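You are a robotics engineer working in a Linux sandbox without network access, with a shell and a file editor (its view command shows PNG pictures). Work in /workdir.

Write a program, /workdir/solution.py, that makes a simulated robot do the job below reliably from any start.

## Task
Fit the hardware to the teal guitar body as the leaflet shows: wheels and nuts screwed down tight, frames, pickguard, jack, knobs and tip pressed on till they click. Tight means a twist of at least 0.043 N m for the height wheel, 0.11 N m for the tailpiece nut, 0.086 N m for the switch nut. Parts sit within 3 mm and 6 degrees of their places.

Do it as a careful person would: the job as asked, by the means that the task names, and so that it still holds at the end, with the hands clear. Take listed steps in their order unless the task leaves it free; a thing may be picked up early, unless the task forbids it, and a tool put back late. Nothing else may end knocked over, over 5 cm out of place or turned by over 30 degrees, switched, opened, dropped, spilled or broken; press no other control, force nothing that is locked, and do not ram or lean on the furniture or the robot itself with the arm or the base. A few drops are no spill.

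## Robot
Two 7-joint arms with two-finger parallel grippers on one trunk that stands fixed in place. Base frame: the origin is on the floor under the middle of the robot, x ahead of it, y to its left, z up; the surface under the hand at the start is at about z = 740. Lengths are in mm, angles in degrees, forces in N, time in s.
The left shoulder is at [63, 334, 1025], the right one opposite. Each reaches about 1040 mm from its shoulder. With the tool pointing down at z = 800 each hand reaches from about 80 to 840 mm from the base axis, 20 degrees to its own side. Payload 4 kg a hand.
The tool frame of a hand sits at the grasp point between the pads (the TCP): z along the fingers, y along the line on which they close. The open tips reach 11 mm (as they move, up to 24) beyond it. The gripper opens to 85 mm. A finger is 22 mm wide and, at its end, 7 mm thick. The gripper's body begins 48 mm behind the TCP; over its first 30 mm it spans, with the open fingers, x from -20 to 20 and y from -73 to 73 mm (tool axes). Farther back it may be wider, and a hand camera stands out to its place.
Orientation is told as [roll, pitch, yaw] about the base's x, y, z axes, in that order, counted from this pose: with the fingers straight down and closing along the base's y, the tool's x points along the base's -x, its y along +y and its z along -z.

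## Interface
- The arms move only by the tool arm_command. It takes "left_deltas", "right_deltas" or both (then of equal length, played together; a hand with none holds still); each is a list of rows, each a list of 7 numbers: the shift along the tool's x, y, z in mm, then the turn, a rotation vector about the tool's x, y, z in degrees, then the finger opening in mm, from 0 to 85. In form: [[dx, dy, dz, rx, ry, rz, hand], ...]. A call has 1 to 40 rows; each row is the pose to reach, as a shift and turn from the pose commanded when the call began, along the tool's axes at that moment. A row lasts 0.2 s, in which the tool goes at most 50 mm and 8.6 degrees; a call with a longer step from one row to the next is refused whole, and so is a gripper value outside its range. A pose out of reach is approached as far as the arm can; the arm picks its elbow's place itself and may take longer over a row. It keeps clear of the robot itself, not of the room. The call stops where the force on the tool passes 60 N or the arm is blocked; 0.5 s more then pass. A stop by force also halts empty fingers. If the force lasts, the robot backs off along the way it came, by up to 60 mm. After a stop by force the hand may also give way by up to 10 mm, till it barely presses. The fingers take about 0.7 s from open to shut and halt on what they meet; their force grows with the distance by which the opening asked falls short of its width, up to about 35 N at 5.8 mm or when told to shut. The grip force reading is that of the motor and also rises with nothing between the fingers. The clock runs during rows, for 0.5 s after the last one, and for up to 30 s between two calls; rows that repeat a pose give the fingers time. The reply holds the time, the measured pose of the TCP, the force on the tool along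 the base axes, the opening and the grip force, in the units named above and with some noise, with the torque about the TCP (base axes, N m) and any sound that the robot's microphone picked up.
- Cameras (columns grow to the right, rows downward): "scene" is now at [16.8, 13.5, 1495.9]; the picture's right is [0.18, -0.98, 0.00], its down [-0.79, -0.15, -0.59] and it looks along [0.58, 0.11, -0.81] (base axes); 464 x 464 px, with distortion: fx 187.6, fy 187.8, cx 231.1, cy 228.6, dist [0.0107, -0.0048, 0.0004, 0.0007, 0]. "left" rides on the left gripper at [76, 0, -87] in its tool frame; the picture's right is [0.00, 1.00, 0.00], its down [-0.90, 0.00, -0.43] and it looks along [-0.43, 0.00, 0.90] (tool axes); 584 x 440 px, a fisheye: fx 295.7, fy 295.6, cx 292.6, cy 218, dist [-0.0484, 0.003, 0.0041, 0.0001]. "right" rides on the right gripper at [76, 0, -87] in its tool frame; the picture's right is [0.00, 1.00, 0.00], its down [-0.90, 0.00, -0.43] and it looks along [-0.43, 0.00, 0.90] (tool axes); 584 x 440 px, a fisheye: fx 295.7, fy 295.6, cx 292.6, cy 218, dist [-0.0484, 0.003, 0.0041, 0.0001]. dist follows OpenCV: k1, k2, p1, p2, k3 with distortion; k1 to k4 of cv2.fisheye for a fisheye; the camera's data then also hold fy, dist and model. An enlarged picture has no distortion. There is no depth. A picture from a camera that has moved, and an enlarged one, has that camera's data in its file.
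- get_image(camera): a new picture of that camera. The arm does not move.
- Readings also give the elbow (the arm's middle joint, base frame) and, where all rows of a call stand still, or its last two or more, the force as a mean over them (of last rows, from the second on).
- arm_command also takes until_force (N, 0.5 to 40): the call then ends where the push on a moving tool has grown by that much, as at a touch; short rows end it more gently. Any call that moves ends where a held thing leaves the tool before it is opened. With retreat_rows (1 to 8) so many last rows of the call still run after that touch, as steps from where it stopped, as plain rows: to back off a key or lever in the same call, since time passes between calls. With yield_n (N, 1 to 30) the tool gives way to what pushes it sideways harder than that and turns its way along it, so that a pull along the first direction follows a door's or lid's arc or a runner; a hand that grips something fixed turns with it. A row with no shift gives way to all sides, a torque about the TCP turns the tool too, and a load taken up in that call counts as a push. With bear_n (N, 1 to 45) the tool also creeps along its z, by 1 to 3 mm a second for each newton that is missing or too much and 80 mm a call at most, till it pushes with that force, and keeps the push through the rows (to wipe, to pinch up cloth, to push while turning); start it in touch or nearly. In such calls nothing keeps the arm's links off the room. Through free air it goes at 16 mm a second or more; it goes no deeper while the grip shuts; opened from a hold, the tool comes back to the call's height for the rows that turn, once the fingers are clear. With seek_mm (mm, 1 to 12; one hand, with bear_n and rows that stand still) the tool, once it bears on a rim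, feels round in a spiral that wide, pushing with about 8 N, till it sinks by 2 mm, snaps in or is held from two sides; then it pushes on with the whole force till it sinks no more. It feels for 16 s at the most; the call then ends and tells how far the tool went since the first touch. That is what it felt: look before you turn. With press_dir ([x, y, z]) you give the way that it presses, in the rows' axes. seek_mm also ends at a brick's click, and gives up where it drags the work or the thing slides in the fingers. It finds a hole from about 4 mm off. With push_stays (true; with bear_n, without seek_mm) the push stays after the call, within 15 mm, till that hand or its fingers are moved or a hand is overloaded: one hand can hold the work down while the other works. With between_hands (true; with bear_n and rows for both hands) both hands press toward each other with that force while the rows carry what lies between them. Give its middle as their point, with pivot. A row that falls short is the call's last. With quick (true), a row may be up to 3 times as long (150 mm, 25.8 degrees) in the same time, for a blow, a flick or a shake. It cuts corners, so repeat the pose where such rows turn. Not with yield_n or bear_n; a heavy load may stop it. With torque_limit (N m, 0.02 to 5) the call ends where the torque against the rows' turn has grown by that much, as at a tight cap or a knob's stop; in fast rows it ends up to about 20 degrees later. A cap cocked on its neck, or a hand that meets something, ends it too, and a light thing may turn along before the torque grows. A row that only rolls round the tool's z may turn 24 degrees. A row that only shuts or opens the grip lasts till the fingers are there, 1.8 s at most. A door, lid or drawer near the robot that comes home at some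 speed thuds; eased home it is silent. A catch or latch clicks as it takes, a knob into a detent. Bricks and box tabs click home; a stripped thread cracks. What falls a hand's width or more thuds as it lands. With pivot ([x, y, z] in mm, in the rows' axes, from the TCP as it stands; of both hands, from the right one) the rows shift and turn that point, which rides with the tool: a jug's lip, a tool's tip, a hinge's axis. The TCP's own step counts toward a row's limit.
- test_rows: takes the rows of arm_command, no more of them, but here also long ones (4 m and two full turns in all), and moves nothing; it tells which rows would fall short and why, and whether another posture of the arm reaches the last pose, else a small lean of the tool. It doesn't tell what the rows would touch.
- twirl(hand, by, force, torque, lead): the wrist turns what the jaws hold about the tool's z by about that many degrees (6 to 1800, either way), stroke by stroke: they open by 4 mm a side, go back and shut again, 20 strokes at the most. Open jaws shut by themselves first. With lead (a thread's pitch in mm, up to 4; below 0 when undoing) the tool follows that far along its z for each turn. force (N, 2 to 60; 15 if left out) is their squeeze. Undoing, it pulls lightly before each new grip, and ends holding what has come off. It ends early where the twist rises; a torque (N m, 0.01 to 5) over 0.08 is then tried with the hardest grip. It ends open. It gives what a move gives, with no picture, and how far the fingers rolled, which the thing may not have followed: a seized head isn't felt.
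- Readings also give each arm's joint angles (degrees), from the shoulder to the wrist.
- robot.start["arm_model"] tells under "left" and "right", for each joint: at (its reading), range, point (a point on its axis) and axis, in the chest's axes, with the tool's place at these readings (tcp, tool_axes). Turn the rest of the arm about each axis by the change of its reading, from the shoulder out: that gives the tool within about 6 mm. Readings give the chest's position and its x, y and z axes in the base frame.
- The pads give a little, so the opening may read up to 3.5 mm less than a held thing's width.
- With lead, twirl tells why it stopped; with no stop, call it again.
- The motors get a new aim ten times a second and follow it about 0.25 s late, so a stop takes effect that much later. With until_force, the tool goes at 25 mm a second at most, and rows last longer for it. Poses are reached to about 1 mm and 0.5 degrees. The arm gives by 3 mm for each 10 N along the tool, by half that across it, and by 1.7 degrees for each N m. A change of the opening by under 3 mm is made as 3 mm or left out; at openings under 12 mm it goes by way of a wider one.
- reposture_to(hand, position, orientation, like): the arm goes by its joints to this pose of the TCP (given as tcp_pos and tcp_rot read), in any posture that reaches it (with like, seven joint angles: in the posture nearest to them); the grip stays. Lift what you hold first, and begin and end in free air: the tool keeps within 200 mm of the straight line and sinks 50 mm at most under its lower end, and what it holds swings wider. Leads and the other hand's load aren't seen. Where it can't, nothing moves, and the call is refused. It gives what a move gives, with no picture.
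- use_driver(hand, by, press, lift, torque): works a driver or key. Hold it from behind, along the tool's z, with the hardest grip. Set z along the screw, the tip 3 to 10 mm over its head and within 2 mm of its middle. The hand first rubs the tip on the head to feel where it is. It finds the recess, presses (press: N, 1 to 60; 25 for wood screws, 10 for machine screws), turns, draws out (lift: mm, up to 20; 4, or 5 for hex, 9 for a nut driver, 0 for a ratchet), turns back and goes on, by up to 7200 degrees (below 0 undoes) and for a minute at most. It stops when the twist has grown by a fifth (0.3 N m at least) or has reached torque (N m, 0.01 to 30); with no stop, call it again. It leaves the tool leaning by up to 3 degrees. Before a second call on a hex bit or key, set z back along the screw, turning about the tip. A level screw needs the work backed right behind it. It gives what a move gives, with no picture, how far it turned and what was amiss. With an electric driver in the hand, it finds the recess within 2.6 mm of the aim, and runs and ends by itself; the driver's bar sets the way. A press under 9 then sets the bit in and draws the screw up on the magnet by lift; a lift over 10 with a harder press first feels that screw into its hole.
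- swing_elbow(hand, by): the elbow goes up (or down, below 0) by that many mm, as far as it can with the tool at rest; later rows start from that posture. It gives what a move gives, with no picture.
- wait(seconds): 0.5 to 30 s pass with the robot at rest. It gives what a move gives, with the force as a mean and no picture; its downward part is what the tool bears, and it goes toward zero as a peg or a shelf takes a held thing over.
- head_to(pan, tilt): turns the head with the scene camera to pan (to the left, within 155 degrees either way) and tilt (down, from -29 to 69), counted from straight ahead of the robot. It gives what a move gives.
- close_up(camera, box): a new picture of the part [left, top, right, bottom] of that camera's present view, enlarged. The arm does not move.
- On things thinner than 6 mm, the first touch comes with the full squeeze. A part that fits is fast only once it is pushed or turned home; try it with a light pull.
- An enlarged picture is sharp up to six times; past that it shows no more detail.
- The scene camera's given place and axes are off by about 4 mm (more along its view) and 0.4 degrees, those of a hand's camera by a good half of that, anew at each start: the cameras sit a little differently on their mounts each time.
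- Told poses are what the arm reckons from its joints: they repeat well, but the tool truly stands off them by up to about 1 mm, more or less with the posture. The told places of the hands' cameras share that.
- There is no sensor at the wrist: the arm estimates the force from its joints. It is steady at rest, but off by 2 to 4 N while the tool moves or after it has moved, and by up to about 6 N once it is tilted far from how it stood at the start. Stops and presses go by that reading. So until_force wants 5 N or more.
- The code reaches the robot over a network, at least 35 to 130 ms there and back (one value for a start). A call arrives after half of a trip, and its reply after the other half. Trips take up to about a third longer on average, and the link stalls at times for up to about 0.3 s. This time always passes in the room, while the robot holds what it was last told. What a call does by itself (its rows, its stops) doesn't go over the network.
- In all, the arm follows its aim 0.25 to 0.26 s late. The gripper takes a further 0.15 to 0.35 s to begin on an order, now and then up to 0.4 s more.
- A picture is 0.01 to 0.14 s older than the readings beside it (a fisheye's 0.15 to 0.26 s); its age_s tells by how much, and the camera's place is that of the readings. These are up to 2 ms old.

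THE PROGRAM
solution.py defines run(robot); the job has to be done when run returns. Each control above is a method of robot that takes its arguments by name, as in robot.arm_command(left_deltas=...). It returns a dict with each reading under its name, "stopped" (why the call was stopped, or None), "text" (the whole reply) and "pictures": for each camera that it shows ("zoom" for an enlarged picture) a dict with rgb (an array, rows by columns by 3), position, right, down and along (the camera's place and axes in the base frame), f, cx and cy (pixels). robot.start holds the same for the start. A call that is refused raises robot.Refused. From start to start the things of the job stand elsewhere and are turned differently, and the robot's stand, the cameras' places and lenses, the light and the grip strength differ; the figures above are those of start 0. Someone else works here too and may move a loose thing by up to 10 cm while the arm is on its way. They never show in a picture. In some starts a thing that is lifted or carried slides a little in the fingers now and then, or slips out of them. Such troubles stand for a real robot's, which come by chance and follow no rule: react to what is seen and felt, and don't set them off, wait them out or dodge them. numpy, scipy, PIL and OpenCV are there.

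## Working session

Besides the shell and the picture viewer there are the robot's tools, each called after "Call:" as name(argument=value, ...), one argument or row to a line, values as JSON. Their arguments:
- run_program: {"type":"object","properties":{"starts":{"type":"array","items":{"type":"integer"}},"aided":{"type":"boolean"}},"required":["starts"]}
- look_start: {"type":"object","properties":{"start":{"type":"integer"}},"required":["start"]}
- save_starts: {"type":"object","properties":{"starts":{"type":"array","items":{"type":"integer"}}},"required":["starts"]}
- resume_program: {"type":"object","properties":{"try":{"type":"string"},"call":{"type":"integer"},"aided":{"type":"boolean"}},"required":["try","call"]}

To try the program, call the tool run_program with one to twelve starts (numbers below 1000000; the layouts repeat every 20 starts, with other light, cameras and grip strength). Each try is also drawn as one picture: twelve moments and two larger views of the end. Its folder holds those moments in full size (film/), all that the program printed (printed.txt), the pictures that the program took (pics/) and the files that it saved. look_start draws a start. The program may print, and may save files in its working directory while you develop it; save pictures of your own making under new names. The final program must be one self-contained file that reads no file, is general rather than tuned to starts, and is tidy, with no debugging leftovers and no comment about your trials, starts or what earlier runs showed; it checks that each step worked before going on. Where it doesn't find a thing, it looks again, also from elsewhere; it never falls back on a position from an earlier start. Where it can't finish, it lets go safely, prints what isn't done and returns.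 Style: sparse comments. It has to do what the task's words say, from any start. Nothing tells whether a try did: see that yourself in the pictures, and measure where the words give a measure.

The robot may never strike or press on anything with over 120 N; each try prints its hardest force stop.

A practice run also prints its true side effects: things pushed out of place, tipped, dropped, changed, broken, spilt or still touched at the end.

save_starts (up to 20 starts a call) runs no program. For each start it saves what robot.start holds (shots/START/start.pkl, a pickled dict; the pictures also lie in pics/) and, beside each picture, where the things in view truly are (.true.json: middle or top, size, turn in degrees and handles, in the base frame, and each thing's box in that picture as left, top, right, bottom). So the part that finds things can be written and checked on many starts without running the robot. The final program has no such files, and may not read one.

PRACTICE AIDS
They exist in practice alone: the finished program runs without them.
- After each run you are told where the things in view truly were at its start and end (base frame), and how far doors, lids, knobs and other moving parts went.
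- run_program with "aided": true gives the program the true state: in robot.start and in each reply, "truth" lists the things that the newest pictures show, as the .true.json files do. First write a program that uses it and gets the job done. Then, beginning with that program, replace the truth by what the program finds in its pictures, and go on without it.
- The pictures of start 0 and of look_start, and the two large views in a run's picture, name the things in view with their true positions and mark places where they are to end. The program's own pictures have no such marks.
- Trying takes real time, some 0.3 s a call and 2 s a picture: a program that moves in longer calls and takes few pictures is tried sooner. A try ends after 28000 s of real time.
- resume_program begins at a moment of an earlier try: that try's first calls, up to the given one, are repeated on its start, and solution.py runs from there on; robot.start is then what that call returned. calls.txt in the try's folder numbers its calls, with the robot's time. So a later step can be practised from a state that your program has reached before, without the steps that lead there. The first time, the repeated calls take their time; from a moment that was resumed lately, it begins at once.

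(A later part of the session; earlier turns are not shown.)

```bash
cd /workdir/dev; sed -n 355,389p p1_vision.py; sed -n 1,10p p2_models.py; cat p3_arm.py p4_bench.py
```

```text
def fit(sights, frame, slack, spans=(1.5, 1.0, 0.6, 0.4, 0.3), about=(0, 0, 0), prior=None):
    """Moves the frame till the edges of each (plan, shape) lie on the picture's.

    Gives the frame and its support: the share of edges that are met, for each way that they face.
    """
    pivot, unpivot = pose(about), pose(-np.array(about, float))
    prior = frame if prior is None else prior
    stiffness = np.diag(1 / np.maximum(slack, 1e-4) ** 2)
    edges = [(plan, *plan.edges(shape, frame)) for plan, shape in sights]
    edges = [edge for edge in edges if len(edge[1])]
    if sum(len(edge[1]) for edge in edges) < 10:
        return frame, np.zeros(1)
    for span in spans:
        found = []
        for plan, points, tangents in edges:
            cells, normals = plan.normals(frame, points, tangents)
            gap, weight = plan.nearest_edges(cells, normals, span)
            rate = np.stack([((plan.cell(carry(frame, points + 0.1 * axis)) - cells) * normals).sum(1)
                             for axis in np.eye(3)], 1) * 10 * plan.grain
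            outward = normals * np.sign((normals * (cells - cells.mean(0))).sum(1))[:, None]
            found.append((np.hstack([rate, np.radians(np.cross(points - about, rate))]), outward, gap, weight))
        rows, outward, gaps, weights = map(np.concatenate, zip(*found))
        strayed = unpivot @ inverse(prior) @ frame @ pivot
        strayed = np.r_[strayed[:3, 3], turn_of(strayed)]
        change = np.zeros(6)
        scale = max(0.4 * span, 0.6 * edges[0][0].grain)
        for _ in range(5):
            trust = weights / (1 + ((gaps - rows @ change) / scale) ** 2) ** 2 / 0.4 ** 2
            change = np.linalg.solve(rows.T * trust @ rows + stiffness, rows.T @ (trust * gaps) - stiffness @ strayed)
        frame = frame @ pivot @ pose(change[:3], axes=turn(change[3:])) @ unpivot
    facing = (outward @ heading(np.arange(0, 360, 15)).T).clip(0) ** 4
    return frame, weights * (abs(gaps - rows @ change) < 2 * scale) @ facing / (facing.sum(0) + 1)


# ---------------------------------------------------------------- the kit
# A part's frame sits at the middle of its foot, x along its length. The body's frame sits on its
# top face between the bridge posts, y toward the tail. A hand's frame has z up and the camera behind.

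TABLE = 740.0
BODY_HEIGHT = 47.0
OUTLINE = np.array([
    (-114, 169), (-134, 153), (-143, 139), (-151, 117), (-154, 91), (-154, 53), (-150, 22), (-125, -57),
    (-124, -89), (-127, -155), (-125, -174), (-120, -188), (-112, -198), (-105, -200), (-69, -190),
    (-49, -190), (-42, -196), (-37, -208), (-30, -215), (28, -216), (43, -207), (63, -207), (102, -227),
# ---------------------------------------------------------------- the arms

class Setback(Exception):
    """A step did not go as planned."""


def attitude(yaw, lean=(0, 0)):
    """A hand's axes, its fingers leaning from the vertical toward the level vector lean (degrees)."""
    return turn([lean[1], -lean[0], 0]) @ turn([0, 0, yaw])


def lean_of(frame):
    vector = turn_of(frame[:3, :3] @ turn([0, 0, -yaw_of(frame)]))
    return np.array([-vector[1], vector[0]])


def between(start, goal, step=40.0, angle=7.0):
    shift, spin = goal[:3, 3] - start[:3, 3], turn_of(inverse(start) @ goal)
    count = int(max(norm(shift) / step, norm(spin) / angle)) + 1
    return [pose(start[:3, 3] + shift * k / count, axes=start[:3, :3] @ turn(spin * k / count))
            for k in range(1, count + 1)]


def around(points, place, radius):
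    return points[norm(points[:, :2] - place[:2]) < radius]


class Arm:
    UPPER_ARM, FOREARM, WRIST = 421.0, 314.0, 310.0
    HOME_JOINTS = [-60, 18, 0, 88, 0, 74, -90]

    def __init__(self, robot, side, heard):
        self.robot, self.side, self.sign = robot, side, 1 if side == "left" else -1
        joints = robot.start["arm_model"][side]["point"]
        self.shoulder = np.add(robot.start["chest position"], [*joints[0][:2], joints[1][2]])
        self.home = pose(self.shoulder + [200, self.sign * 350, 0], self.sign * -30)
        self.opening, self.heard, self.settled = 85.0, heard, True
        self.load, self.span = None, 0.0  # the held part, placed in the hand's frame, and its width
        self.lost = None
        self.note(robot.start)
        self.track()
        self.lens = robot.start["pictures"][side]
        self.mount = inverse(self.frame) @ told_camera(self.lens)

    def note(self, reply):
        read = {key[len(self.side) + 1:]: value for key, value in reply.items() if key.startswith(self.side + "_")}
        self.frame = pose(read["tcp_pos"], axes=Rotation.from_euler("xyz", read["tcp_rot"], degrees=True).as_matrix())
        self.width, self.joints = read["gripper_width"], read["joint angles"]
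        self.force, self.moment = np.array(read["wrist_force"]), np.array(read["moment"])
        for line in reply["text"].splitlines():
            if line.startswith("heard"):
                self.heard += re.findall("snap|click|pop|crack|thud", line)
        return reply

    def track(self, goal=None):
        """Estimates the commanded pose, from which rows count and about which the hand scatters."""
        if goal is not None and goal is self.aim:
            return
        miss = None if goal is None else inverse(goal) @ self.frame
        if miss is None or norm(miss[:3, 3]) > 3 or norm(turn_of(miss)) > 1.2:
            self.aim, self.doubt = self.frame, np.ones(2)
        else:
            self.doubt += [self.doubt[1] * (norm(goal[:3, 3] - self.aim[:3, 3]) / 115) ** 2 + 0.02, 0.02]
            self.doubt /= self.doubt + 1
            self.aim = goal @ pose(self.doubt[0] * miss[:3, 3], axes=turn(self.doubt[1] * turn_of(miss)))

    def send(self, frames, opening=None, touching=False, **options):
        openings = np.broadcast_to(self.opening if opening is None else np.clip(opening, 0, 85), len(frames))
        steps = [inverse(self.aim) @ frame for frame in frames]
        rows = np.array([[*FLIP @ step[:3, 3], *FLIP @ turn_of(step), gap] for step, gap in zip(steps, openings)])
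        reply = self.note(self.robot.arm_command(**{self.side + "_deltas": rows.tolist()}, **options))
        self.opening, self.settled = openings[-1], False
        if touching or norm(self.force) > 6:
            self.aim = frames[-1]
        self.track(None if reply["stopped"] else frames[-1])
        if self.load and (self.width < 3 or "left the tool" in str(reply["stopped"])):
            self.lost, self.load = Part(self.load.kind, self.frame @ self.load.frame), None
            raise Setback(f"the {self.lost.kind.name} slipped from the fingers")
        return reply["stopped"]

    def follow(self, frames, opening=None):
        while frames:
            turned = np.cumsum(list(map(angle_between, [self.aim] + frames, frames)))
            count = min(37, np.searchsorted(turned, 160))
            stopped = self.send(between(self.aim, frames[0], 48, 8.4)[:-1] + frames[:count], opening)
            if stopped or norm(self.frame[:3, 3] - frames[count - 1][:3, 3]) > 12:
                raise Setback(f"the {self.side} arm fell short: {stopped or 'out of reach'}")
            frames = frames[count:]

    def move(self, goal, opening=None, step=40.0):
        self.follow(between(self.aim, goal, step) + [goal], opening)

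    def feel(self, goal, force, step):
        """Moves toward the goal till it touches something; tells whether it did."""
        frames = between(self.aim, goal, step)
        return any(self.send(frames[n:n + 40], until_force=force) for n in range(0, len(frames), 40))

    def fingers(self, opening):
        self.send([self.aim] * 2, opening)

    def settle(self):
        if not self.settled:
            self.note(self.robot.wait(seconds=0.5))
            self.settled = True

    def tangled(self):
        return self.joints[1] < -8 or self.joints[5] < 10 or max(abs(self.joints[2]), abs(self.joints[4])) > 110

    def untangle(self):
        self.note(self.robot.reposture_to(hand=self.side, position=self.home[:3, 3].tolist(),
                                          orientation=[0, 0, float(yaw_of(self.home))], like=self.HOME_JOINTS))
        self.track()

    def twist(self, place):
        """The torque about the upright through a place; its error holds still only while the arm does."""
        return (self.moment + np.cross(self.frame[:3, 3] - place, self.force) / 1000)[2]

    def boxes(self, opening):
        boxes = hand_boxes(0, max(opening, self.width))
        if self.load:
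            skin = self.load.skin()
            boxes.append((skin[:, 0].min(), skin[:, 0].max(), 0, abs(skin[:, 1]).max(), skin[:, 2].min()))
        return boxes

    def polar(self, frame):
        """Bearing and distance from the shoulder, height, the wrist's roll (0 to 360) and the lean."""
        out = frame[:2, 3] - self.shoulder[:2]
        bearing = np.degrees(np.arctan2(out[1], out[0]))
        return np.array([bearing, norm(out), frame[2, 3], (yaw_of(frame) - bearing) % 360, *lean_of(frame)])

    def outward(self, place):
        return unit(np.asarray(place[:2]) - self.shoulder[:2])

    def strain(self, frame):
        return abs(self.polar(frame)[3] - 180)

    def effort(self, frame):
        return (self.strain(frame) / 100) ** 3 + abs(self.polar(frame)[3] - self.polar(self.aim)[3]) / 120

    def stretch(self, frame):
        return norm(carry(frame, [0, 0, self.WRIST]) - self.shoulder)

    def reaches(self, frame):
        """Whether the arm gets there with its elbow up and its wrist well within its ranges."""
        wrist = carry(frame, [0, 0, self.WRIST]) - self.shoulder
        stretch, bearing = norm(wrist), np.degrees(np.arctan2(wrist[1], wrist[0]))
        if not 265 < stretch < 722 or self.sign * bearing < -60 or self.strain(frame) > 150:
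            return False
        slope = np.arcsin(wrist[2] / stretch) - np.arccos(
            (stretch ** 2 + self.FOREARM ** 2 - self.UPPER_ARM ** 2) / (2 * stretch * self.FOREARM))
        forearm, above = (np.r_[np.cos(angle) * heading(bearing), np.sin(angle)] @ frame[:3, :3]
                          for angle in (slope, slope + np.pi / 2))
        bend, roll = np.degrees([np.arccos(-forearm[2]), np.arctan2(forearm[1], -forearm[0])])
        return 22 < bend < 113 and above[2] > -0.15 * norm(forearm[:2]) and abs(roll) < 160

    def works_at(self, frame):
        return all(map(self.reaches, (frame, raised(frame, APPROACH), frame @ pose(APPROACH * UP))))

    def route(self, start, goal, step):
        """An arc round the shoulder, on which the wrist does not roll through its stop."""
        first, last = self.polar(start), self.polar(goal)
        by_joint = 180 - self.sign * self.joints[6]
        if self.strain(start) > 150:
            first[3] = by_joint + wrap(first[3] - by_joint)
        change = last - first
        length = norm([np.radians(change[0]) * max(first[1], last[1]), change[1], change[2]])
        count = int(max(length / step, np.hypot(change[0] + change[3], norm(change[4:])) / 7.8)) + 1
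        return [pose([*(self.shoulder[:2] + distance * heading(bearing)), z], axes=attitude(bearing + roll, lean))
                for bearing, distance, z, roll, *lean in np.linspace(first, last, count + 1)[1:]]

    def picture(self, points=None):
        self.settle()
        if points is None:
            return self.robot.get_image(camera=self.side)["pictures"][self.side]
        return enlarge(self.robot, self.side, self.lens, self.frame @ self.mount, points)

    def look(self, middle, half, grain, zoom=True, blockers=()):
        picture = self.picture(patch(middle, half) if zoom else None)
        return Plan(picture, self.frame @ self.mount, middle, half, grain,
                    [(gripper_shape(self.width), self.frame), *blockers])

    def calibrate(self):
        """Finds how the camera sits on the hand from where it sees the open fingers."""
        fingers, sights = gripper_shape(85.3), []
        for y in (-52, 52):
            middle = np.array([10.0, y, -10])
            picture = self.picture(carry(self.frame, patch(middle, (30, 26))))
            sights.append((Plan(picture, self.mount, middle, 36, 0.12), fingers))
        guesses = [plan.scan(fingers, [pose(z * UP)], 12, 0.5)[0][1] for plan, _ in sights for z in range(-14, 15, 2)]
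        fits = [fit(sights, guess, [5, 5, 5, 0.15, 0.15, 0.15], (2.5, 1.5, 1, 0.6, 0.4, 0.3, 0.3), prior=pose())
                for guess in guesses]
        support, found = best_of((support.mean(), found) for found, support in fits)
        if support > 0.7:
            self.mount = inverse(found) @ self.mount
        return support > 0.7



# ---------------------------------------------------------------- the bench

class Part:
    def __init__(self, kind, frame):
        self.kind, self.frame = kind, frame
        self.paleness = np.inf  # measured while it stands as it came; one that was handled keeps its turn
        self.trust = 1.0  # how clearly it was seen
        self.ready = True  # whether it is held well enough to be put in its place

    def middle(self):
        return carry(self.frame, [0, 0, self.kind.height / 2])

    def tilt(self):
        return min(self.kind.tilts, key=lambda tilt: abs(tilt - tilt_of(self.frame)))

    def skin(self):
        return carry(self.frame, self.kind.skin)

    def tone(self, plan):
        """Its lightness against the surroundings, its redness and its yellowness."""
        points = carry(self.frame, 0.8 * at_height(circle(self.kind.width / 2), self.kind.height))
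        light, red, yellow = np.median(plan.tones(points), 0)
        return light - np.percentile(plan.tone[[0, -1], :, 0], 70), red, yellow

    def covers(self, point):
        return depth_in(hull_of(self.skin()), point) > -3

    def distance(self, frame):
        """How far its farthest point is from where it would be at the frame."""
        twins = swung(frame, range(0, 360, self.kind.period or 3))
        return min(norm(carry(twin, self.kind.skin) - self.skin()).max() for twin in twins)

    def perched(self, plan):
        """The (score, part) that matches best nearby at any height and slant, as when it lies on other things."""
        part, kind = self, self.kind
        moves = np.array(list(itertools.product((0, -1, 1), repeat=4))) * [10, 14, *np.divide((500, 200), kind.radius)]
        for size in (1, 1, 0.5, 0.5, 0.25, 0.25):
            middle = part.middle()
            frames = [pose(middle + rise * unit(plan.eye - middle), axes=turn(part.frame[:3, :3] @ angles))
                      @ pose(-middle) @ part.frame for rise, *angles in size * moves]
            score, frame = plan.scan(kind.shape, frames, 8 * size, max(0.5 + kind.radius / 150, 2.4 * size))[0]
            part = Part(kind, frame)
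        return score, part


def depth_on(frame, outline, place):
    return depth_in(outline, carry(inverse(frame), [*place[:2], frame[2, 3]]))


class Bench:
    """What has been seen so far, and the room that it leaves."""

    def __init__(self):
        self.body = self.mat = self.leaflet = None
        self.loose, self.origins = [], []  # where the parts lie, and where they lay at first
        self.fitted, self.placed = [], None  # in the body's frame; the placed part is not fastened yet
        self.refuted, self.tried = [], []  # finds that were not borne out, and hand frames that failed to grip
        self.before, self.after = [], None  # the head's views at the start, at the last pick and after a loss
        self.upset = set()  # kinds that may no longer lie the way they came

    def mounted(self):
        return self.fitted + [self.placed] * bool(self.placed)

    def shape(self):
        shape = body_shape()
        for part in self.mounted():
            shape.join(part.kind.shape, part.frame)
        return shape

    def floor(self, place):
        if depth_on(self.body, OUTLINE, place) > 0:
            return TABLE + BODY_HEIGHT
        return TABLE + 3 * (depth_on(self.mat, MAT, place) > 0)

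    def level(self, place):
        """The height at which a small thing lies there: on the floor or on a flat part."""
        tops = [carry(self.body, part.skin())[:, 2].max() for part in self.fitted
                if part.kind in (PICKUP, GUARD, PLATE, RING) and depth_on(self.body, hull_of(part.skin()), place) > -2]
        return max(tops, default=self.floor(place))

    def stand(self, part):
        return part.kind.stand * (part.frame[2, 3] > self.floor(part.middle()) + 6)

    def refute(self, part):
        self.loose.remove(part)
        self.refuted.append(part)

    def novelty(self, part):
        """The share of a supposed part that was not there before the last loss."""
        points, on_body = part.skin(), self.floor(part.middle()) > TABLE + 9
        return min((norm(view.tones(points) - (self.after or view).tones(points)) > 0.12).mean()
                   for view in self.before[:1 + on_body])

    def credit(self, part):
        """What speaks for or against a supposed part, besides its edges."""
        refuted = sum(other.kind is part.kind and other.covers(part.middle()) for other in self.refuted)
        stayed = any(other.kind is part.kind and other.covers(part.middle()) for other in self.origins)
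        return 0.4 * (max(self.novelty(part), 0.7 * stayed) - 0.5) * bool(self.after) - 0.12 * refuted

    def taken(self, part):
        """Whether something else that is known accounts for a supposed part."""
        middle, others = part.middle(), [other for other in self.loose if other.kind is not part.kind]
        others += [Part(other.kind, self.body @ other.frame) for other in self.mounted()]
        if self.novelty(part) < 0.4:
            return any(other.covers(middle) for other in others)
        return any(norm(other.middle() - middle) + 2 * abs(other.kind.radius - part.kind.radius) < 15 for other in others)

    def screens(self, point, eye):
        point, eye = carry(inverse(self.leaflet), [point, eye])
        return LEAFLET_BULK.hides(point[None], eye)[0]

    def obstacles(self, without=None):
        if self.leaflet is None:
            return np.zeros((0, 3))
        on_body = np.vstack([BODY_SKIN, *(part.skin() for part in self.mounted())])
        stands = [part.skin() + 2 * UP for part in self.origins if part.kind.stand]
        stands = [stand for stand in stands if not (without and any(map(without.covers, stand[::9])))]
        return np.vstack([carry(self.body, on_body), carry(self.leaflet, LEAFLET_SKIN), *stands,
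                          *(part.skin() for part in self.loose if part is not without)])

    def bounds(self):
        """Points on all that ends the free and level ground, and the places that are known to bear things."""
        known = hull_of(np.vstack([carry(self.mat, at_height(MAT, 0)), *(part.skin() for part in self.origins)]))
        lines = [(pose(), known), (self.mat, MAT), *((self.body, outline) for outline in (OUTLINE, *HOLLOWS))]
        points, obstacles = [carry(frame, at_height(border(line, 4), 0)) for frame, line in lines], self.obstacles()
        points.append(obstacles[abs(obstacles[:, 2] - self.body[2, 3]) > 1])
        places = [place for place in spread(known, 12) if all(depth_on(self.body, pit, place) < 0 for pit in HOLLOWS)]
        return KDTree(np.vstack(points)[:, :2]), np.array(places)

    def way(self, arm, goal, opening):
        """Frames that lead a hand to the goal, clear of everything; a part is carried low."""
        boxes, obstacles = arm.boxes(opening), self.obstacles()
        room, step = (14, 30) if arm.load else (25, 45)
        ends = (arm.aim, goal)
        options = []
        for margin, pull in itertools.product((room, 3), (None, 0, 70, 140)):
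            if options and pull is None:
                break
            stops = list(ends)
            if pull is not None:
                distance = max(330, min(arm.polar(end)[1] for end in ends) - pull)
                stops[1:1] = [pose([*arm.outward(end[:3, 3]) * (distance - arm.polar(end)[1]), 0]) @ end for end in ends]
            level = [arm.aim] + [frame for a, b in zip(stops, stops[1:]) for frame in arm.route(a, b, step)]
            heights = []
            for frame in level:
                nearby = around(obstacles, frame[:3, 3], 260)
                lift = TABLE + 30 - lowest(frame, boxes)
                frame = raised(frame, lift if arm.load else max(lift, 0))
                gap = min(margin, *(norm(frame[:2, 3] - end[:2, 3]) / 6 for end in ends))
                while clearance(raised(frame, gap - margin), boxes, nearby) < gap:
                    frame = raised(frame, 6)
                heights.append(frame[2, 3])
            heights = np.array([max(heights[max(0, n - 1):n + 2]) for n in range(len(level))])
            heights = np.minimum(np.maximum.accumulate(heights), np.maximum.accumulate(heights[::-1])[::-1])
            frames = [arm.aim]
            for frame in [raised(frame, z - frame[2, 3]) for frame, z in zip(level, heights)] + [goal]:
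                frames += between(frames[-1], frame, step + 3, 8.2)
            if all(arm.stretch(frame) < max(728, arm.stretch(arm.aim) + 1) for frame in frames):
                options.append((len(frames) + heights.max() / 10, frames[1:]))
                if heights.max() < max(TABLE + 150, arm.aim[2, 3] + 1, goal[2, 3] + 1):
                    break
        if not options:
            raise Setback(f"the {arm.side} arm has no free way")
        return cheapest_first(options)[0][1]

    def vantage(self, arm, middle, height):
        """The (cost, hand frame) from which the arm's camera looks down on a place best."""
        options, obstacles = [(np.inf, None)], around(self.obstacles(), middle, 500)
        for lean in (0, 8, 16, 24, 32, -8, -16):
            for yaw in range(0, 360, 15):
                axes = attitude(yaw_of(self.body) + yaw, arm.outward(middle) * lean)
                sight = axes @ unit(np.array([0.2, 0, -1]))
                hand = pose(middle + sight * height / sight[2] - axes @ arm.mount[:3, 3], axes=axes)
                if arm.reaches(hand) and clearance(hand, arm.boxes(85), obstacles) > 35:
                    turning = abs(arm.polar(hand)[3] - arm.polar(arm.frame)[3])
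                    slant = np.degrees(np.arccos(-sight[2]))
                    options.append((slant + 0.3 * abs(wrap(yaw, 180)) + 0.3 * abs(lean) + 0.03 * turning, hand))
        return cheapest_first(options)[0]

    def standing(self, place, floor, without=None):
        """The obstacles that stand higher than the floor around a place."""
        obstacles = around(self.obstacles(without), place, 300)
        return obstacles[obstacles[:, 2] > floor + 1.5]

    def settings(self, arm, load, width, frames, drop=0):
        """Those of the frames at which the arm can set its load down, the easiest first."""
        floor = self.floor(frames[0][:3, 3])
        obstacles = self.standing(frames[0][:3, 3], floor)
        boxes, options = hand_boxes(width, width + 7), []
        for frame in frames:
            hand = frame @ inverse(load.frame)
            if tilt_of(hand) < STEEPEST + 3 and arm.works_at(hand):
                room = clearance(hand, boxes, obstacles)
                if room > 0.5 and lowest(hand, boxes) > floor - 2.5 - drop:
                    options.append((arm.effort(hand) + max(0, 5 - room), frame))
        return [frame for _, frame in cheapest_first(options)]

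    def seatings(self, arm, load, width, site):
        yaws = np.arange(0, 360, site.kind.period or 15) + (0 if site.kind.period else yaw_of(load.frame))
        return self.settings(arm, load, width, swung(self.body @ site.frame(site.caught), yaws))

    def marks(self, site):
        """The edges on the body that a site's part has to meet."""
        hull = carry(site.frame(0), at_height(site.kind.hull, 0))[:, :2]
        return self.shape().only(lambda point: depth_in(hull, point) > -3)

    def peek(self, arm, hand, site):
        """A frame near the given one, from which neither the load nor the fingers hide the site."""
        marks = carry(self.body, self.marks(site).points)
        screen = gripper_shape(arm.width).join(arm.load.kind.shape, arm.load.frame)
        options, obstacles = [], around(self.obstacles(), hand[:3, 3], 260)
        for shift in grid((0, 15, 30, 50), (0, -25, 25, -50, 50)):
            frame = pose(turn([0, 0, yaw_of(hand)]) @ [*shift, 0]) @ hand
            if not shift.any() or arm.reaches(frame) and clearance(frame, arm.boxes(0), obstacles) > 6:
                points = carry(inverse(frame), marks)
                seen = ~screen.hides(points, arm.mount[:3, 3]) & (project(arm.lens, arm.mount, points)[:, 1] > 5)
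                options.append((seen.mean() - norm(shift) / 200, frame))
        return best_of(options)[1]

    def grasp(self, arm, part, site):
        """The (cost, hand frame in the part's frame, width) by which the arm best takes a part for a site."""
        kind, tilt = part.kind, part.tilt()
        floor = (self.floor if kind.large else self.level)(part.middle())
        obstacles = self.standing(part.middle(), floor, part)
        best = (np.inf, None, 0)
        for cost, hold, width in kind.rescues(tilt) if tilt else kind.grasps(self.stand(part)):
            hand = part.frame @ hold
            if cost >= best[0]:
                break
            if not arm.works_at(hand):
                continue
            boxes = hand_boxes(width, width + GAPE)
            room = min(clearance(hand, boxes, obstacles), lowest(hand, boxes[2:]) - floor)
            cost += arm.effort(hand) + 3 * max(0, 5 - room)
            cost += 8 * sum(angle_between(hand, other) + 3 * norm((hand - other)[:3, 3]) < 40 for other in self.tried)
            if room > 1 and cost < best[0]:
                cost += 0 if tilt or self.seatings(arm, Part(kind, inverse(hold)), width, site) else DETOUR
                best = cheapest_first([best, (cost, hold, width)])[0]
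        return best
```

```bash
cd /workdir/dev; sed -n 1,290p p5_job.py
```

```text
# ---------------------------------------------------------------- looking

class Looker:
    """Moves the hands about the bench and finds out what is where."""

    def __init__(self, robot):
        self.robot, self.bench, self.heard = robot, Bench(), []
        self.arms = [Arm(robot, side, self.heard) for side in ("right", "left")]
        self.shifts = itertools.cycle([(0, 0), (40, 30), (-40, -50), (50, -40), (-30, 60)])

    def travel(self, arm, goal, opening=None):
        for other in self.arms:
            if other is not arm and goal is not arm.home:
                self.park(other)
        frames = self.bench.way(arm, goal, opening or 0)
        arm.follow(frames + [goal], opening)

    def park(self, arm):
        if norm(arm.frame[:3, 3] - arm.home[:3, 3]) > 30:
            self.travel(arm, arm.home)
        if arm.tangled():
            arm.untangle()

    def overlook(self, middle, height, arms=None):
        options = [(*self.bench.vantage(arm, middle, height), arm) for arm in arms or self.arms]
        _, hand, arm = min(options, key=lambda option: option[0] + norm(option[2].frame[:3, 3] - middle) / 30)
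        if hand is not None:
            self.travel(arm, hand, None if arm.load else 85)
            return arm

    def head_plan(self, middle, half, grain):
        lens = self.robot.get_image(camera="scene")["pictures"]["scene"]
        picture = enlarge(self.robot, "scene", lens, told_camera(lens), patch(middle, half))
        return Plan(picture, told_camera(picture), middle, half, grain)

    def find_body(self):
        for pan, tilt in ((0, 54), (25, 50), (-25, 50)):
            self.robot.head_to(pan=pan, tilt=tilt)
            plan = self.head_plan(np.array([*540 * heading(pan + 6), TABLE + BODY_HEIGHT]), (330, 430), 1.25)
            teal = np.float32((plan.tone[..., 1] < -0.25) & plan.valid)[::4, ::4] - 0.25
            guesses = []
            for yaw in range(0, 360, 5):
                stamp = np.zeros((105, 105), np.float32)
                cv2.fillPoly(stamp, [np.int32(carry(pose(yaw=yaw), at_height(OUTLINE, 0))[:, 1::-1] / 5 + 52.5)], 1)
                cover = cv2.filter2D(teal, -1, stamp, borderType=cv2.BORDER_CONSTANT) / stamp.sum()
                guesses.append((cover.max(), pose(plan.spot(4 * np.argwhere(cover == cover.max())[0]), yaw)))
            cover, guess = best_of(guesses)
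            shape = self.bench.shape().rim(OUTLINE, -1.5)
            score, guess = plan.scan(shape, swung(guess, range(-10, 11)), 30, 2.5)[0]
            if cover > 0.35 and score > 0.3:
                self.bench.body = fit([(plan, shape)], guess, [5, 5, 0, 0, 0, 3], (4, 2, 2))[0]
                return
        raise Setback("the guitar body was not found")

    def find_leaflet(self):
        behind = raised(self.bench.body, -BODY_HEIGHT) @ pose([250, 0, 0])
        plan = self.head_plan(carry(behind, [50, 0, 130]), (330, 400), 1.5)
        shape = leaflet_shape()
        frames = [behind @ pose([*shift, 0], yaw) for shift in grid((-60, -20, 20, 60), range(-120, 121, 40))
                  for yaw in range(-21, 22, 2)]
        guess = plan.scan(shape, frames, 24, 4.5)[0][1]
        self.bench.leaflet = fit([(plan, shape)], guess, [9, 9, 0, 0, 0, 3], (6, 4, 3, 2))[0]

    def remeasure(self, shape, frame, height, arms=None):
        """The frame of a large thing as a hand sees it from above, or None."""
        arm = self.overlook(frame[:3, 3], height, arms)
        if arm:
            plan = arm.look(frame[:3, 3], 330, 0.9, zoom=False)
            score, guess = plan.scan(shape, swung(frame, range(-30, 31)), 105, 2.7)[0]
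            if score > 0.35:
                return fit([(plan, shape)], guess, [5, 5, 0, 0, 0, 3], (3, 2, 1.5, 1.5))[0]

    def overlook_body(self, arms=None):
        body = self.remeasure(self.bench.shape().rim(OUTLINE, -1.5), self.bench.body, 270, arms)
        if body is None:
            raise Setback("the guitar body was lost from sight")
        self.bench.body = body

    def glance(self):
        return self.head_plan(carry(self.bench.mat, [60, 0, -BODY_HEIGHT]), (330, 640), 2)

    def sight_site(self, arm, site):
        """Measures the body afresh; gives its frame as told by the site's own edges."""
        bench, shape, at = self.bench, self.bench.shape(), np.array([*site.at, 0])
        level = pose([*carry(bench.body, at)[:2], TABLE + BODY_HEIGHT], yaw_of(bench.body))
        blockers = [(arm.load.kind.shape, arm.frame @ arm.load.frame)] if arm.load else []
        plan = arm.look(level[:3, 3] + 5 * UP, 90, 0.2, blockers=blockers)
        score, guess = best_of((score - 0.03 * abs(yaw), frame) for yaw in (0, -1, 1)
                               for score, frame in plan.scan(shape, [level @ pose(yaw=yaw) @ pose(-at)], 6, 0.6))
        if score < 0.42:
            self.overlook_body([arm])
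            raise Setback("the body was not where it had been seen")
        bench.body = fit([(plan, shape)], guess, [3, 3, 0.3, 0.05, 0.05, 0.5], about=at)[0]
        slack = [1, 1, 0, 0, 0, 0.5 * bool(site.kind.period)]
        return fit([(plan, bench.marks(site))], bench.body, slack, (1, 0.6, 0.4, 0.3), about=at)[0]

    def examine(self, arm, guess):
        """Takes a close look at a supposed part; gives the part that lies there, or None."""
        bench, kind, middle = self.bench, guess.kind, guess.middle()
        upset, floor = kind in bench.upset, (bench.floor if kind.large else bench.level)(middle)
        rivals = [(other, other.rests[0]) for other in KINDS if not (other is kind or other.period or kind.period)]
        rivals += [(kind, rest) for rest in kind.rests if upset]
        distance = norm(carry(arm.frame, arm.mount[:3, 3]) - middle)
        plan = arm.look(middle, 1.1 * max(kind.radius, RING.radius) + 12, max(kind.grain, distance / 1800))
        yaw = np.degrees(np.arctan2(guess.frame[1, 0], guess.frame[0, 0]))
        sways = np.arange(-3, 4) * 60 / kind.radius if kind.period or guess.tilt() else [0]
        options = [(kind, [frame @ pose(-middle) @ guess.frame for frame in swung(pose(middle), sways)])]
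        for rival, rest in rivals:
            spot = plan.spot(plan.cell(middle), floor + Part(rival, rest).middle()[2])
            options.append((rival, rival.turns(pose([*spot[:2], floor], yaw), rest, 1.2)))
        found = []
        for n, (rival, frames) in enumerate(options):
            score, frame = plan.scan(rival.shape, frames, 8, 0.5 + rival.radius / 150)[0]
            part = Part(rival, frame)
            roving = upset and rival is kind and kind.large
            if n or not roving:
                slack = [3, 3, 0.1, 0, 0, 3 * bool(kind.period or part.tilt())]
                found.append((score + 0.02 * (n == 0 and guess in bench.loose), part, slack))
            if roving and score > 0.3:
                score, part = part.perched(plan)
                if part.middle()[2] > floor + (5 if part.tilt() else -2):
                    found.append((score - 0.03, part, [3] * 6))
        for score, part, slack in cheapest_first(found)[::-1]:
            least = part.kind.match - 0.05 * bool(part.tilt()) - 0.13 * (upset and guess in bench.loose)
            score += 0.1 * bench.novelty(part)
            if score > least and part.kind.tint(*part.tone(plan)) and plan.shows(part.middle()[None]).all():
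                shape = Shape().join(part.kind.shape, part.frame)
                shift, support = fit([(plan, shape)], pose(), slack, about=part.middle())
                part.frame = shift @ part.frame
                part.trust = np.mean([score, support.mean(), support.min()]) + bench.credit(part)
                if not part.tilt():
                    part.paleness = np.dot(part.tone(plan), [1, 0, 3])
                return part

    def lack(self, kind, trust=SURE):
        """How many parts of a kind are not accounted for."""
        parts = self.bench.loose + self.bench.mounted() + [arm.load for arm in self.arms if arm.load]
        return sum(site.kind is kind for site in STEPS) - sum(part.kind is kind and part.trust > trust for part in parts)

    def accept(self, part):
        """Notes a find. Of two on one spot, and of more than the kit has, the least trusted one is dropped."""
        bench = self.bench
        if part and not bench.taken(part):
            fellows = [other for other in bench.loose if other.kind is part.kind]
            twins = [other for other in fellows if other.covers(part.middle())]
            bench.loose.append(part)
            if twins or self.lack(part.kind, -np.inf) < 0:
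                bench.loose.remove(min([part, *(twins or fellows)], key=lambda other: other.trust))

    def hints(self, plan, kind, tiles):
        """Yields (score, part) for the likeliest places of a kind in a wide view."""
        bench, upset = self.bench, kind in self.bench.upset
        for tile, rest in itertools.product(tiles, kind.rests if upset else kind.rests[:1]):
            floors = [bench.floor(tile + shift) for shift in grid((-50, 0, 50), (-50, 0, 50))]
            for level in (TABLE, TABLE + BODY_HEIGHT)[:1 + upset]:
                if any(abs(floor - level) < 9 for floor in floors):
                    for score, frame in plan.scan(kind.outline, kind.turns(pose([*tile, level]), rest, 3.8), 50, 1.6):
                        middle = Part(kind, frame).middle()
                        rise = bench.floor(middle) - level
                        if score > 0.22 and abs(rise) < 9 and not bench.screens(middle, plan.eye):
                            part = Part(kind, raised(frame, rise))
                            yield score + bench.credit(part), part

    def scout(self, arm, middle, half, kinds, least):
        """Looks a stretch of the bench over for parts of these kinds."""
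        bench = self.bench
        plan = arm.look(middle, np.add(half, 90), 0.8, zoom=False)
        plan.blockers = []
        tiles = middle[:2] + grid(*(np.arange(50 - size, size, 100) for size in half))
        for kind in sorted(filter(self.lack, kinds), key=lambda kind: -kind.radius):
            met, patience = [part for part in bench.loose if part.kind is kind and part.trust > SURE], 2
            patience += 3 * (kind in bench.upset)
            for score, hint in cheapest_first(self.hints(plan, kind, tiles))[::-1]:
                if score < least or not (patience and self.lack(kind)):
                    break
                if not bench.taken(hint) and not any(other.covers(hint.middle()) for other in met):
                    part = self.examine(arm, hint)
                    self.accept(part)
                    met.append(hint)
                    patience -= part not in bench.loose

    def sweep(self, kinds, least):
        shift = next(self.shifts)
        for x, y in ((-85, -400), (215, -400), (215, 0), (-85, 0), (-85, 400), (215, 400)):
            middle = carry(self.bench.mat, [x + shift[0], y + shift[1], -BODY_HEIGHT])
            arm = any(map(self.lack, kinds)) and self.overlook(middle, 380)
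            if arm:
                self.scout(arm, middle, (150, 200), kinds, least)

    def seek(self, lost, site):
        """Looks for a part round the place where it last was; it may have fallen right into its own."""
        bench, kind, middle = self.bench, lost.kind, np.array([*lost.middle()[:2], TABLE])
        for arm in self.arms:
            self.park(arm)
        bench.after = self.glance()
        self.overlook_body()
        placed = Part(kind, bench.body @ site.frame(site.caught))
        arm = self.overlook(middle, 300)
        if arm:
            if bench.novelty(placed) > 0.3 and norm(placed.middle() - middle) < 130:
                self.accept(self.examine(arm, placed))
            self.scout(arm, middle, (150, 150), [kind], 0.33)
        for part in [part for part in bench.loose if part.kind is kind]:
            if min(part.distance(bench.body @ site.frame(height)) for height in (site.caught, site.seat)) < 3.5:
                bench.loose.remove(part)
                bench.placed = Part(kind, site.frame(site.caught))

    def survey(self):
        bench = self.bench
        for arm in self.arms[::-1]:
            self.park(arm)
        self.find_body()
        self.find_leaflet()
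        bench.mat = bench.body
        bench.before = [self.glance()]
        for arm in self.arms[::-1]:
            for x, y in ((0, 330), (-60, 260), (0, 100), (80, 380)):
                if self.overlook(carry(bench.body, [x, y * arm.sign, 0]), 280, [arm]) and arm.calibrate():
                    break
        leaflet = self.remeasure(leaflet_shape().only(lambda point: point[2] < 100), bench.leaflet, 380)
        bench.leaflet = bench.leaflet if leaflet is None else leaflet
        self.overlook_body()
        bench.mat = bench.body
        self.sweep(KINDS, 0.5)
        self.sweep([kind for kind in KINDS if self.lack(kind, 0.36)], 0.33)
        for part in bench.loose:
            bench.origins.append(Part(part.kind, part.frame))
            part.trust += 0.2


# ---------------------------------------------------------------- the job

ATTEMPTS = 12
NUDGES = [np.sqrt(k) * heading(137.5 * k - 105) * [0.42, 0.3] + [0.2, 0] for k in range(16)]


class Fitter(Looker):
    def choose(self, site):
        """The arm and the loose part that suit a site best; one that fell on the body goes first."""
        bench, kind = self.bench, site.kind
        self.sweep([kind], 0.33)
        parts = [part for part in bench.loose if part.kind is kind]
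        if kind is PICKUP:  # the cream one comes first
            parts = [] if self.lack(kind, -np.inf) else [max(parts, key=lambda part: part.paleness)]
        options = [(bench.grasp(arm, part, site)[0] + norm(arm.frame[:3, 3] - part.middle()) / 150
                    - bench.floor(part.middle()), arm, part) for part in parts for arm in self.arms]
        for cost, arm, part in cheapest_first(options):
            if cost < np.inf:
                return arm, part
        for part in parts:
            bench.refute(part)
        raise Setback(f"no hand can get at the {kind.name}" if parts else f"the {kind.name} was not found")

    def pick(self, arm, part, site):
        bench, kind = self.bench, part.kind
        _, hold, width = bench.grasp(arm, part, site)
        bench.tried.append(part.frame @ hold)
        self.travel(arm, part.frame @ hold @ pose(APPROACH * UP), width + GAPE)
        if bench.floor(part.middle()) < TABLE + 9:
            bench.before[1:] = [self.glance()]
        found = self.examine(arm, part)
        if not (found and found.kind is kind and norm(found.middle() - part.middle()) < 6
                and angle_between(found.frame, part.frame) < 12):
            bench.refute(part)
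            self.accept(found)
            arm.lost = part if self.lack(kind) else None
            raise Setback(f"the {kind.name} was not where it had been seen")
        part.frame = found.frame
        hand = part.frame @ hold
        arm.move(hand @ pose([0, 0, 26]), step=25)
        if arm.feel(hand, 9, 4) and arm.frame[2, 3] > hand[2, 3] + 2:
            raise Setback(f"the fingers met something beside the {kind.name}")
        arm.fingers(0)
        if abs(arm.width - width) > 4:
            bench.refute(part)
            arm.lost = part
            raise Setback(f"the fingers did not close on the {kind.name}")
        bench.loose.remove(part)
        bench.tried.clear()
        held = inverse(arm.frame) @ part.frame
        held[1, 3] = inverse(hold)[1, 3]
        arm.load, arm.span = Part(kind, held), width
        arm.load.ready = not part.tilt()
        arm.move(raised(arm.aim, 12), step=12)

    def sight_load(self, arm):
        """Measures how the part sits in the fingers, where it may have slid or swung."""
        kind, hand = arm.load.kind, arm.frame
        shape, middle = Shape().join(kind.shape, arm.load.frame), arm.load.middle()
```

```bash
cd /workdir/dev; sed -n 291,560p p5_job.py
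```

```text
        plan = arm.look(carry(hand, middle), kind.radius + 14, kind.grain)
        pads, hand = pose([0, 0, 3 - tip_depth(arm.span)]), arm.frame

        def moved(*spans):
            return [raised(hand, z) @ pads @ pose(axes=turn(angles)) @ inverse(pads)
                    for z, *angles in itertools.product(*spans)]

        slides = np.arange(-10.5, 5, 1.5)
        guesses = [(0, [hand], 1.5, [2, 1, 0.2, 0.3, 0.5, 1])]
        if kind.period:
            guesses += [(0.06, moved(slides, [0], range(-24, 25, 3), [0]), 6, [3] * 6),
                        (0.06, moved([0], range(-15, 16, 3), range(-6, 7, 3), range(-8, 9)), 6, [3] * 6)]
        else:  # the tilt of a small round part hardly shows, so it takes strong evidence
            guesses += [(0.1, moved(slides, [0], [0], [0]), 1.5, [1, 1, 3, 0.3, 0.5, 1]),
                        (0.2, moved(slides, [0], range(-40, 41, 5), [0]), 6, [3, 1, 3, 0.3, 5, 1])]
        _, frame, slack = best_of((score - handicap, frame, slack) for handicap, frames, reach, slack in guesses
                                  for score, frame in plan.scan(shape, frames, reach, 0.5))
        frame = fit([(plan, shape)], frame, slack, about=middle)[0]
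        arm.load.frame = inverse(hand) @ frame @ arm.load.frame

    def release(self, arm):
        load, arm.load = arm.load, None
        arm.fingers(arm.span + 7)
        return Part(load.kind, arm.frame @ load.frame)

    def upright_arm(self, site, preferred):
        """An arm that reaches a site with its fingers straight down."""
        place = carry(self.bench.body, [*site.at, 0])[:2]
        return min(self.arms, key=lambda arm: max(norm(place - arm.shoulder[:2]), 695) - (arm is preferred))

    def lay(self, arm, frame):
        hand = frame @ inverse(arm.load.frame)
        self.travel(arm, raised(hand, 30))
        arm.move(raised(hand, 12), step=15)
        arm.feel(raised(hand, -6), 6, 1.2)
        kind = self.release(arm).kind
        self.bench.loose.append(Part(kind, frame))
        self.bench.upset.add(kind)
        arm.move(arm.aim @ pose([0, 0, 40]), step=20)

    def lodgings(self, arm, taker):
        """Yields frames at which the load can be set down in reach of the taker, upright and near ones first."""
        bench, kind = self.bench, arm.load.kind
        load = Part(kind, arm.frame @ arm.load.frame)
        bounds, spots = bench.bounds()
        spots = spots[bounds.query(spots)[0] > min(kind.radius, 30) + 12]
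        spots = sorted(spots, key=lambda spot: norm(spot - load.middle()[:2]) / 4 + sum(
            max(0, abs(norm(spot - other.shoulder[:2]) - 500) - 150) for other in (arm, taker)))
        for tilt in kind.tilts[:kind.tilts.index(load.tilt()) + 1]:
            rest, twins = kind.rest(tilt), swung(arm.load.frame, range(0, 360, kind.period or 15))
            arm.load.frame = min(twins, key=lambda held: tilt_of(rest @ inverse(held)))
            for spot in spots[:20] + spots[20::1 + len(spots) // 60]:
                frames = [frame @ rest for frame in swung(pose([*spot, bench.floor(spot)]), range(0, 360, 15))]
                frames = [frame for frame in frames if bounds.query(carry(frame, kind.skin)[:, :2])[0].min() > 10]
                frames = frames and bench.settings(arm, arm.load, arm.span, frames, drop=kind.stand)
                yield from frames[::3] if kind.period or tilt else frames[:1]

    def set_down(self, arm, site):
        """Leaves the load where a hand can take it better."""
        taker = self.upright_arm(site, arm)
        for frame in self.lodgings(arm, taker):
            part = Part(site.kind, frame)
            if self.bench.grasp(taker, part, site)[0] < (DETOUR if part.tilt() else 10):
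                return self.lay(arm, frame)
        raise Setback(f"there is no room to set the {site.kind.name} down")

    def insert(self, arm, site):
        """Slides the load into its place and lets go."""
        bench, hover = self.bench, max(site.entry + 20, 38)
        spot = inverse(bench.body) @ bench.seatings(arm, arm.load, arm.span, site)[0]

        def hand(body, height, nudge=(0, 0)):
            frame = body @ raised(spot, height - site.caught) @ inverse(arm.load.frame)
            return pose(turn([0, 0, yaw_of(frame)]) @ [*nudge, 0]) @ frame

        self.heard.clear()
        self.travel(arm, bench.peek(arm, hand(bench.body, hover), site))
        body = self.sight_site(arm, site)
        arm.move(hand(body, hover), step=25)
        self.sight_load(arm)
        for nudge in NUDGES:
            arm.move(hand(body, site.entry + 4, nudge), step=15)
            arm.feel(hand(body, site.caught - 5, nudge), 7, 1.4)
            height = (inverse(body) @ arm.frame @ arm.load.frame)[2, 3]
            if height < site.seat - 2.5:
                break
            if height < site.caught + min(2.5, (site.entry - site.caught) / 2):
                bench.placed = Part(self.release(arm).kind, spot)
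                return
            arm.move(raised(arm.aim, site.entry + 5 - height), step=10)
        arm.load.ready = bool(site.kind.stand)  # a thin part is hard to pick up again
        raise Setback(f"the {site.kind.name} did not slide into its place")

    def press(self, arm, site):
        """Presses a part home from above with the fingertips."""
        kind, body = site.kind, self.bench.body
        yaw = yaw_of(inverse(body) @ arm.aim)
        yaw = site.yaw + 180 * round((yaw - site.yaw) / 180) if kind.period else yaw
        touch = body @ pose([*site.at, site.caught + kind.height - kind.boss + tip_depth(kind.thumbs)], yaw)
        push = np.array([*-0.3 * arm.outward(touch[:3, 3]), -1])  # a pressing arm gives outward as well as up
        over = pose(-5 * push) @ touch
        arm.move(raised(arm.aim, over[2, 3] + 3 - arm.aim[2, 3]), step=12)
        arm.move(over, kind.thumbs)
        for force in (30, 40):
            arm.feel(pose(33 * push) @ touch, force, 1.5)
            arm.send(between(arm.aim, over, 10) + [over])
            if self.heard[-1:] in (["snap"], ["click"]):
                return
        raise Setback(f"the {kind.name} did not click")

    def screw(self, arm, site):
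        """Turns a wheel or nut down stroke by stroke, till it resists with more than the twist asked."""
        kind = site.kind
        axis = self.bench.body @ pose([*site.at, site.seat + kind.grip + 0.3 + tip_depth(kind.width)])
        if kind is NUT:  # the tailpiece's bar leaves room only for short strokes with the fingers' edges
            holds, angles = swung(pose([6.5 * np.sign(site.at[0]), 0, 0]), (0, 180)), np.linspace(25, -25, 3)
        else:
            holds, angles = swung(pose(), range(0, 360, 15)), np.linspace(105, -105, 10)
        hold = min(holds, key=lambda hold: arm.strain(axis @ hold))
        wide, shut = kind.width + 7, kind.width - site.squeeze

        def hand(angle):
            return axis @ pose(yaw=angle) @ hold

        def wind(path, openings, **options):
            if arm.send([hand(angle) for angle in path], openings, touching=True, **options):
                raise Setback(f"the hand met something while turning the {kind.name}")

        def resistance(angle):
            wind(angle - np.array([0, 4, 7, 10]), 0)
            gripped = arm.twist(axis[:3, 3])
            arm.fingers(wide)
            return gripped - arm.twist(axis[:3, 3])

        above = raised(hand(angles[1]), 24)
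        clear = raised(arm.aim, above[2, 3] - arm.aim[2, 3])
        arm.follow(between(arm.aim, clear, 12) + arm.route(clear, above, 12) + [above], wide)
        if arm.feel(hand(angles[1]), 9, 4):
            raise Setback(f"the fingers met something beside the {kind.name}")
        wind(angles[[0, 0]], wide, quick=True)
        cycle, grips = [*angles, *angles[::-1]], [shut] * len(angles) + [wide] * len(angles)
        lead, placed = site.pitch * np.ptp(angles) / 360, self.bench.placed
        strokes, twists = round((placed.frame[2, 3] - site.seat) / lead), []
        for _ in range(10):
            while strokes > 0:
                count = min(strokes, 40 // len(cycle))
                wind(cycle * count, grips * count, quick=True)
                strokes, twists = strokes - count, []
                placed.frame[2, 3] = max(site.seat, placed.frame[2, 3] - count * lead)
            # The twist that the fingers keep up depends on how they lie on the facets.
            twists = twists[-4:] + [resistance(angles[0] - 10 * k) for k in range(4)]
            if len(twists) == 8 and np.mean(twists) > 0.06 and sorted(twists)[-2] > site.twist + 0.02:
                return
            wind(angles[0] - np.array([20, 0]), wide, quick=True)
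            strokes = 0 if np.mean(twists[-4:]) > 0.04 else int(220 / np.ptp(angles))
        raise Setback(f"the {kind.name} did not get tight")

    def sees_placed(self, arm, site):
        bench, kind, frame = self.bench, site.kind, self.bench.placed.frame
        frames = [bench.body @ raised(frame, rise) for rise in (0, site.seat - frame[2, 3])]
        plan = arm.look(Part(kind, frames[0]).middle(), kind.radius + 14, kind.grain,
                        blockers=[(bench.shape().block(MAT, -40, 0), bench.body)])
        return plan.scan(kind.shape, frames, 3, 0.5 + kind.radius / 150)[0][0] > 0.55

    def visit(self, arm, site):
        """Goes over a part that is not fastened yet, and makes sure that it is still there."""
        bench, kind = self.bench, site.kind
        self.travel(arm, min(swung(bench.body @ site.frame(85), (0, 180)), key=arm.effort), max(40, kind.width + 7))
        if not self.sees_placed(arm, site):
            arm.lost, bench.placed = Part(kind, bench.body @ bench.placed.frame), None
            raise Setback(f"the {kind.name} has left its place")
        self.sight_site(arm, site)

    def deliver(self, site):
        for _ in range(6):
            arm = next((arm for arm in self.arms if arm.load), None)
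            if not arm:
                arm, part = self.choose(site)
                self.pick(arm, part, site)
            if arm.load.ready and self.bench.seatings(arm, arm.load, arm.span, site):
                self.insert(arm, site)
                return arm
            self.set_down(arm, site)
        raise Setback(f"the {site.kind.name} cannot be held the way that its place needs")

    def resume(self, site):
        self.overlook_body()
        place = carry(self.bench.body, [*site.at, 0])
        arm = self.upright_arm(site, min(self.arms, key=lambda arm: norm(arm.frame[:3, 3] - place)))
        self.visit(arm, site)
        return arm

    def fasten(self, arm, site):
        bench, kind = self.bench, site.kind
        if (site.clicks or site.pitch) and self.upright_arm(site, arm) is not arm:
            arm = self.upright_arm(site, arm)
            self.visit(arm, site)
        if site.clicks:
            self.press(arm, site)
        if site.pitch:
            self.screw(arm, site)
        bench.placed.frame[2, 3] = site.seat
        arm.move(raised(arm.aim, bench.body[2, 3] + 85 - arm.aim[2, 3]), max(arm.opening, kind.width + 7), step=20)
        if not self.sees_placed(arm, site):
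            raise Setback(f"the {kind.name} is not seen in its place")
        bench.fitted, bench.placed = bench.mounted(), None

    def recover(self, site):
        for arm in self.arms:
            if arm.frame[2, 3] < self.bench.floor(arm.frame[:3, 3]) + 70:
                if not arm.load:
                    arm.fingers(arm.width + 7)
                arm.move(raised(arm.aim, 40), step=15)
            if arm.lost:
                self.seek(arm.lost, site)
                arm.lost = None
            if arm.tangled() and not arm.load:
                self.park(arm)

    def complete(self, site):
        for _ in range(ATTEMPTS):
            try:
                self.recover(site)
                return self.fasten(self.resume(site) if self.bench.placed else self.deliver(site), site)
            except (Setback, self.robot.Refused) as setback:
                trouble = setback
                self.bench.upset.add(site.kind)
        raise trouble

    def work(self):
        self.survey()
        for site in STEPS:
            self.complete(site)

    def unload(self, arm):
        """Sets down what a hand still holds, if need be right below it."""
        if arm.load:
            for frame in self.lodgings(arm, arm):
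                return self.lay(arm, frame)
            arm.feel(raised(arm.aim, TABLE - arm.aim[2, 3]), 6, 3)
            self.release(arm)


def run(robot):
    fitter = Fitter(robot)
    tidying = [functools.partial(action, arm) for action in (fitter.unload, fitter.park) for arm in fitter.arms]
    for stage in (fitter.work, *tidying):
        try:
            stage()
        except (Setback, robot.Refused) as setback:
            print(f"Stopped: {setback}.")
    left = [site.kind.name for site in STEPS[len(fitter.bench.fitted):]]
    print(f"Not fitted: {', '.join(left)}." if left else "All the hardware is fitted.")
```

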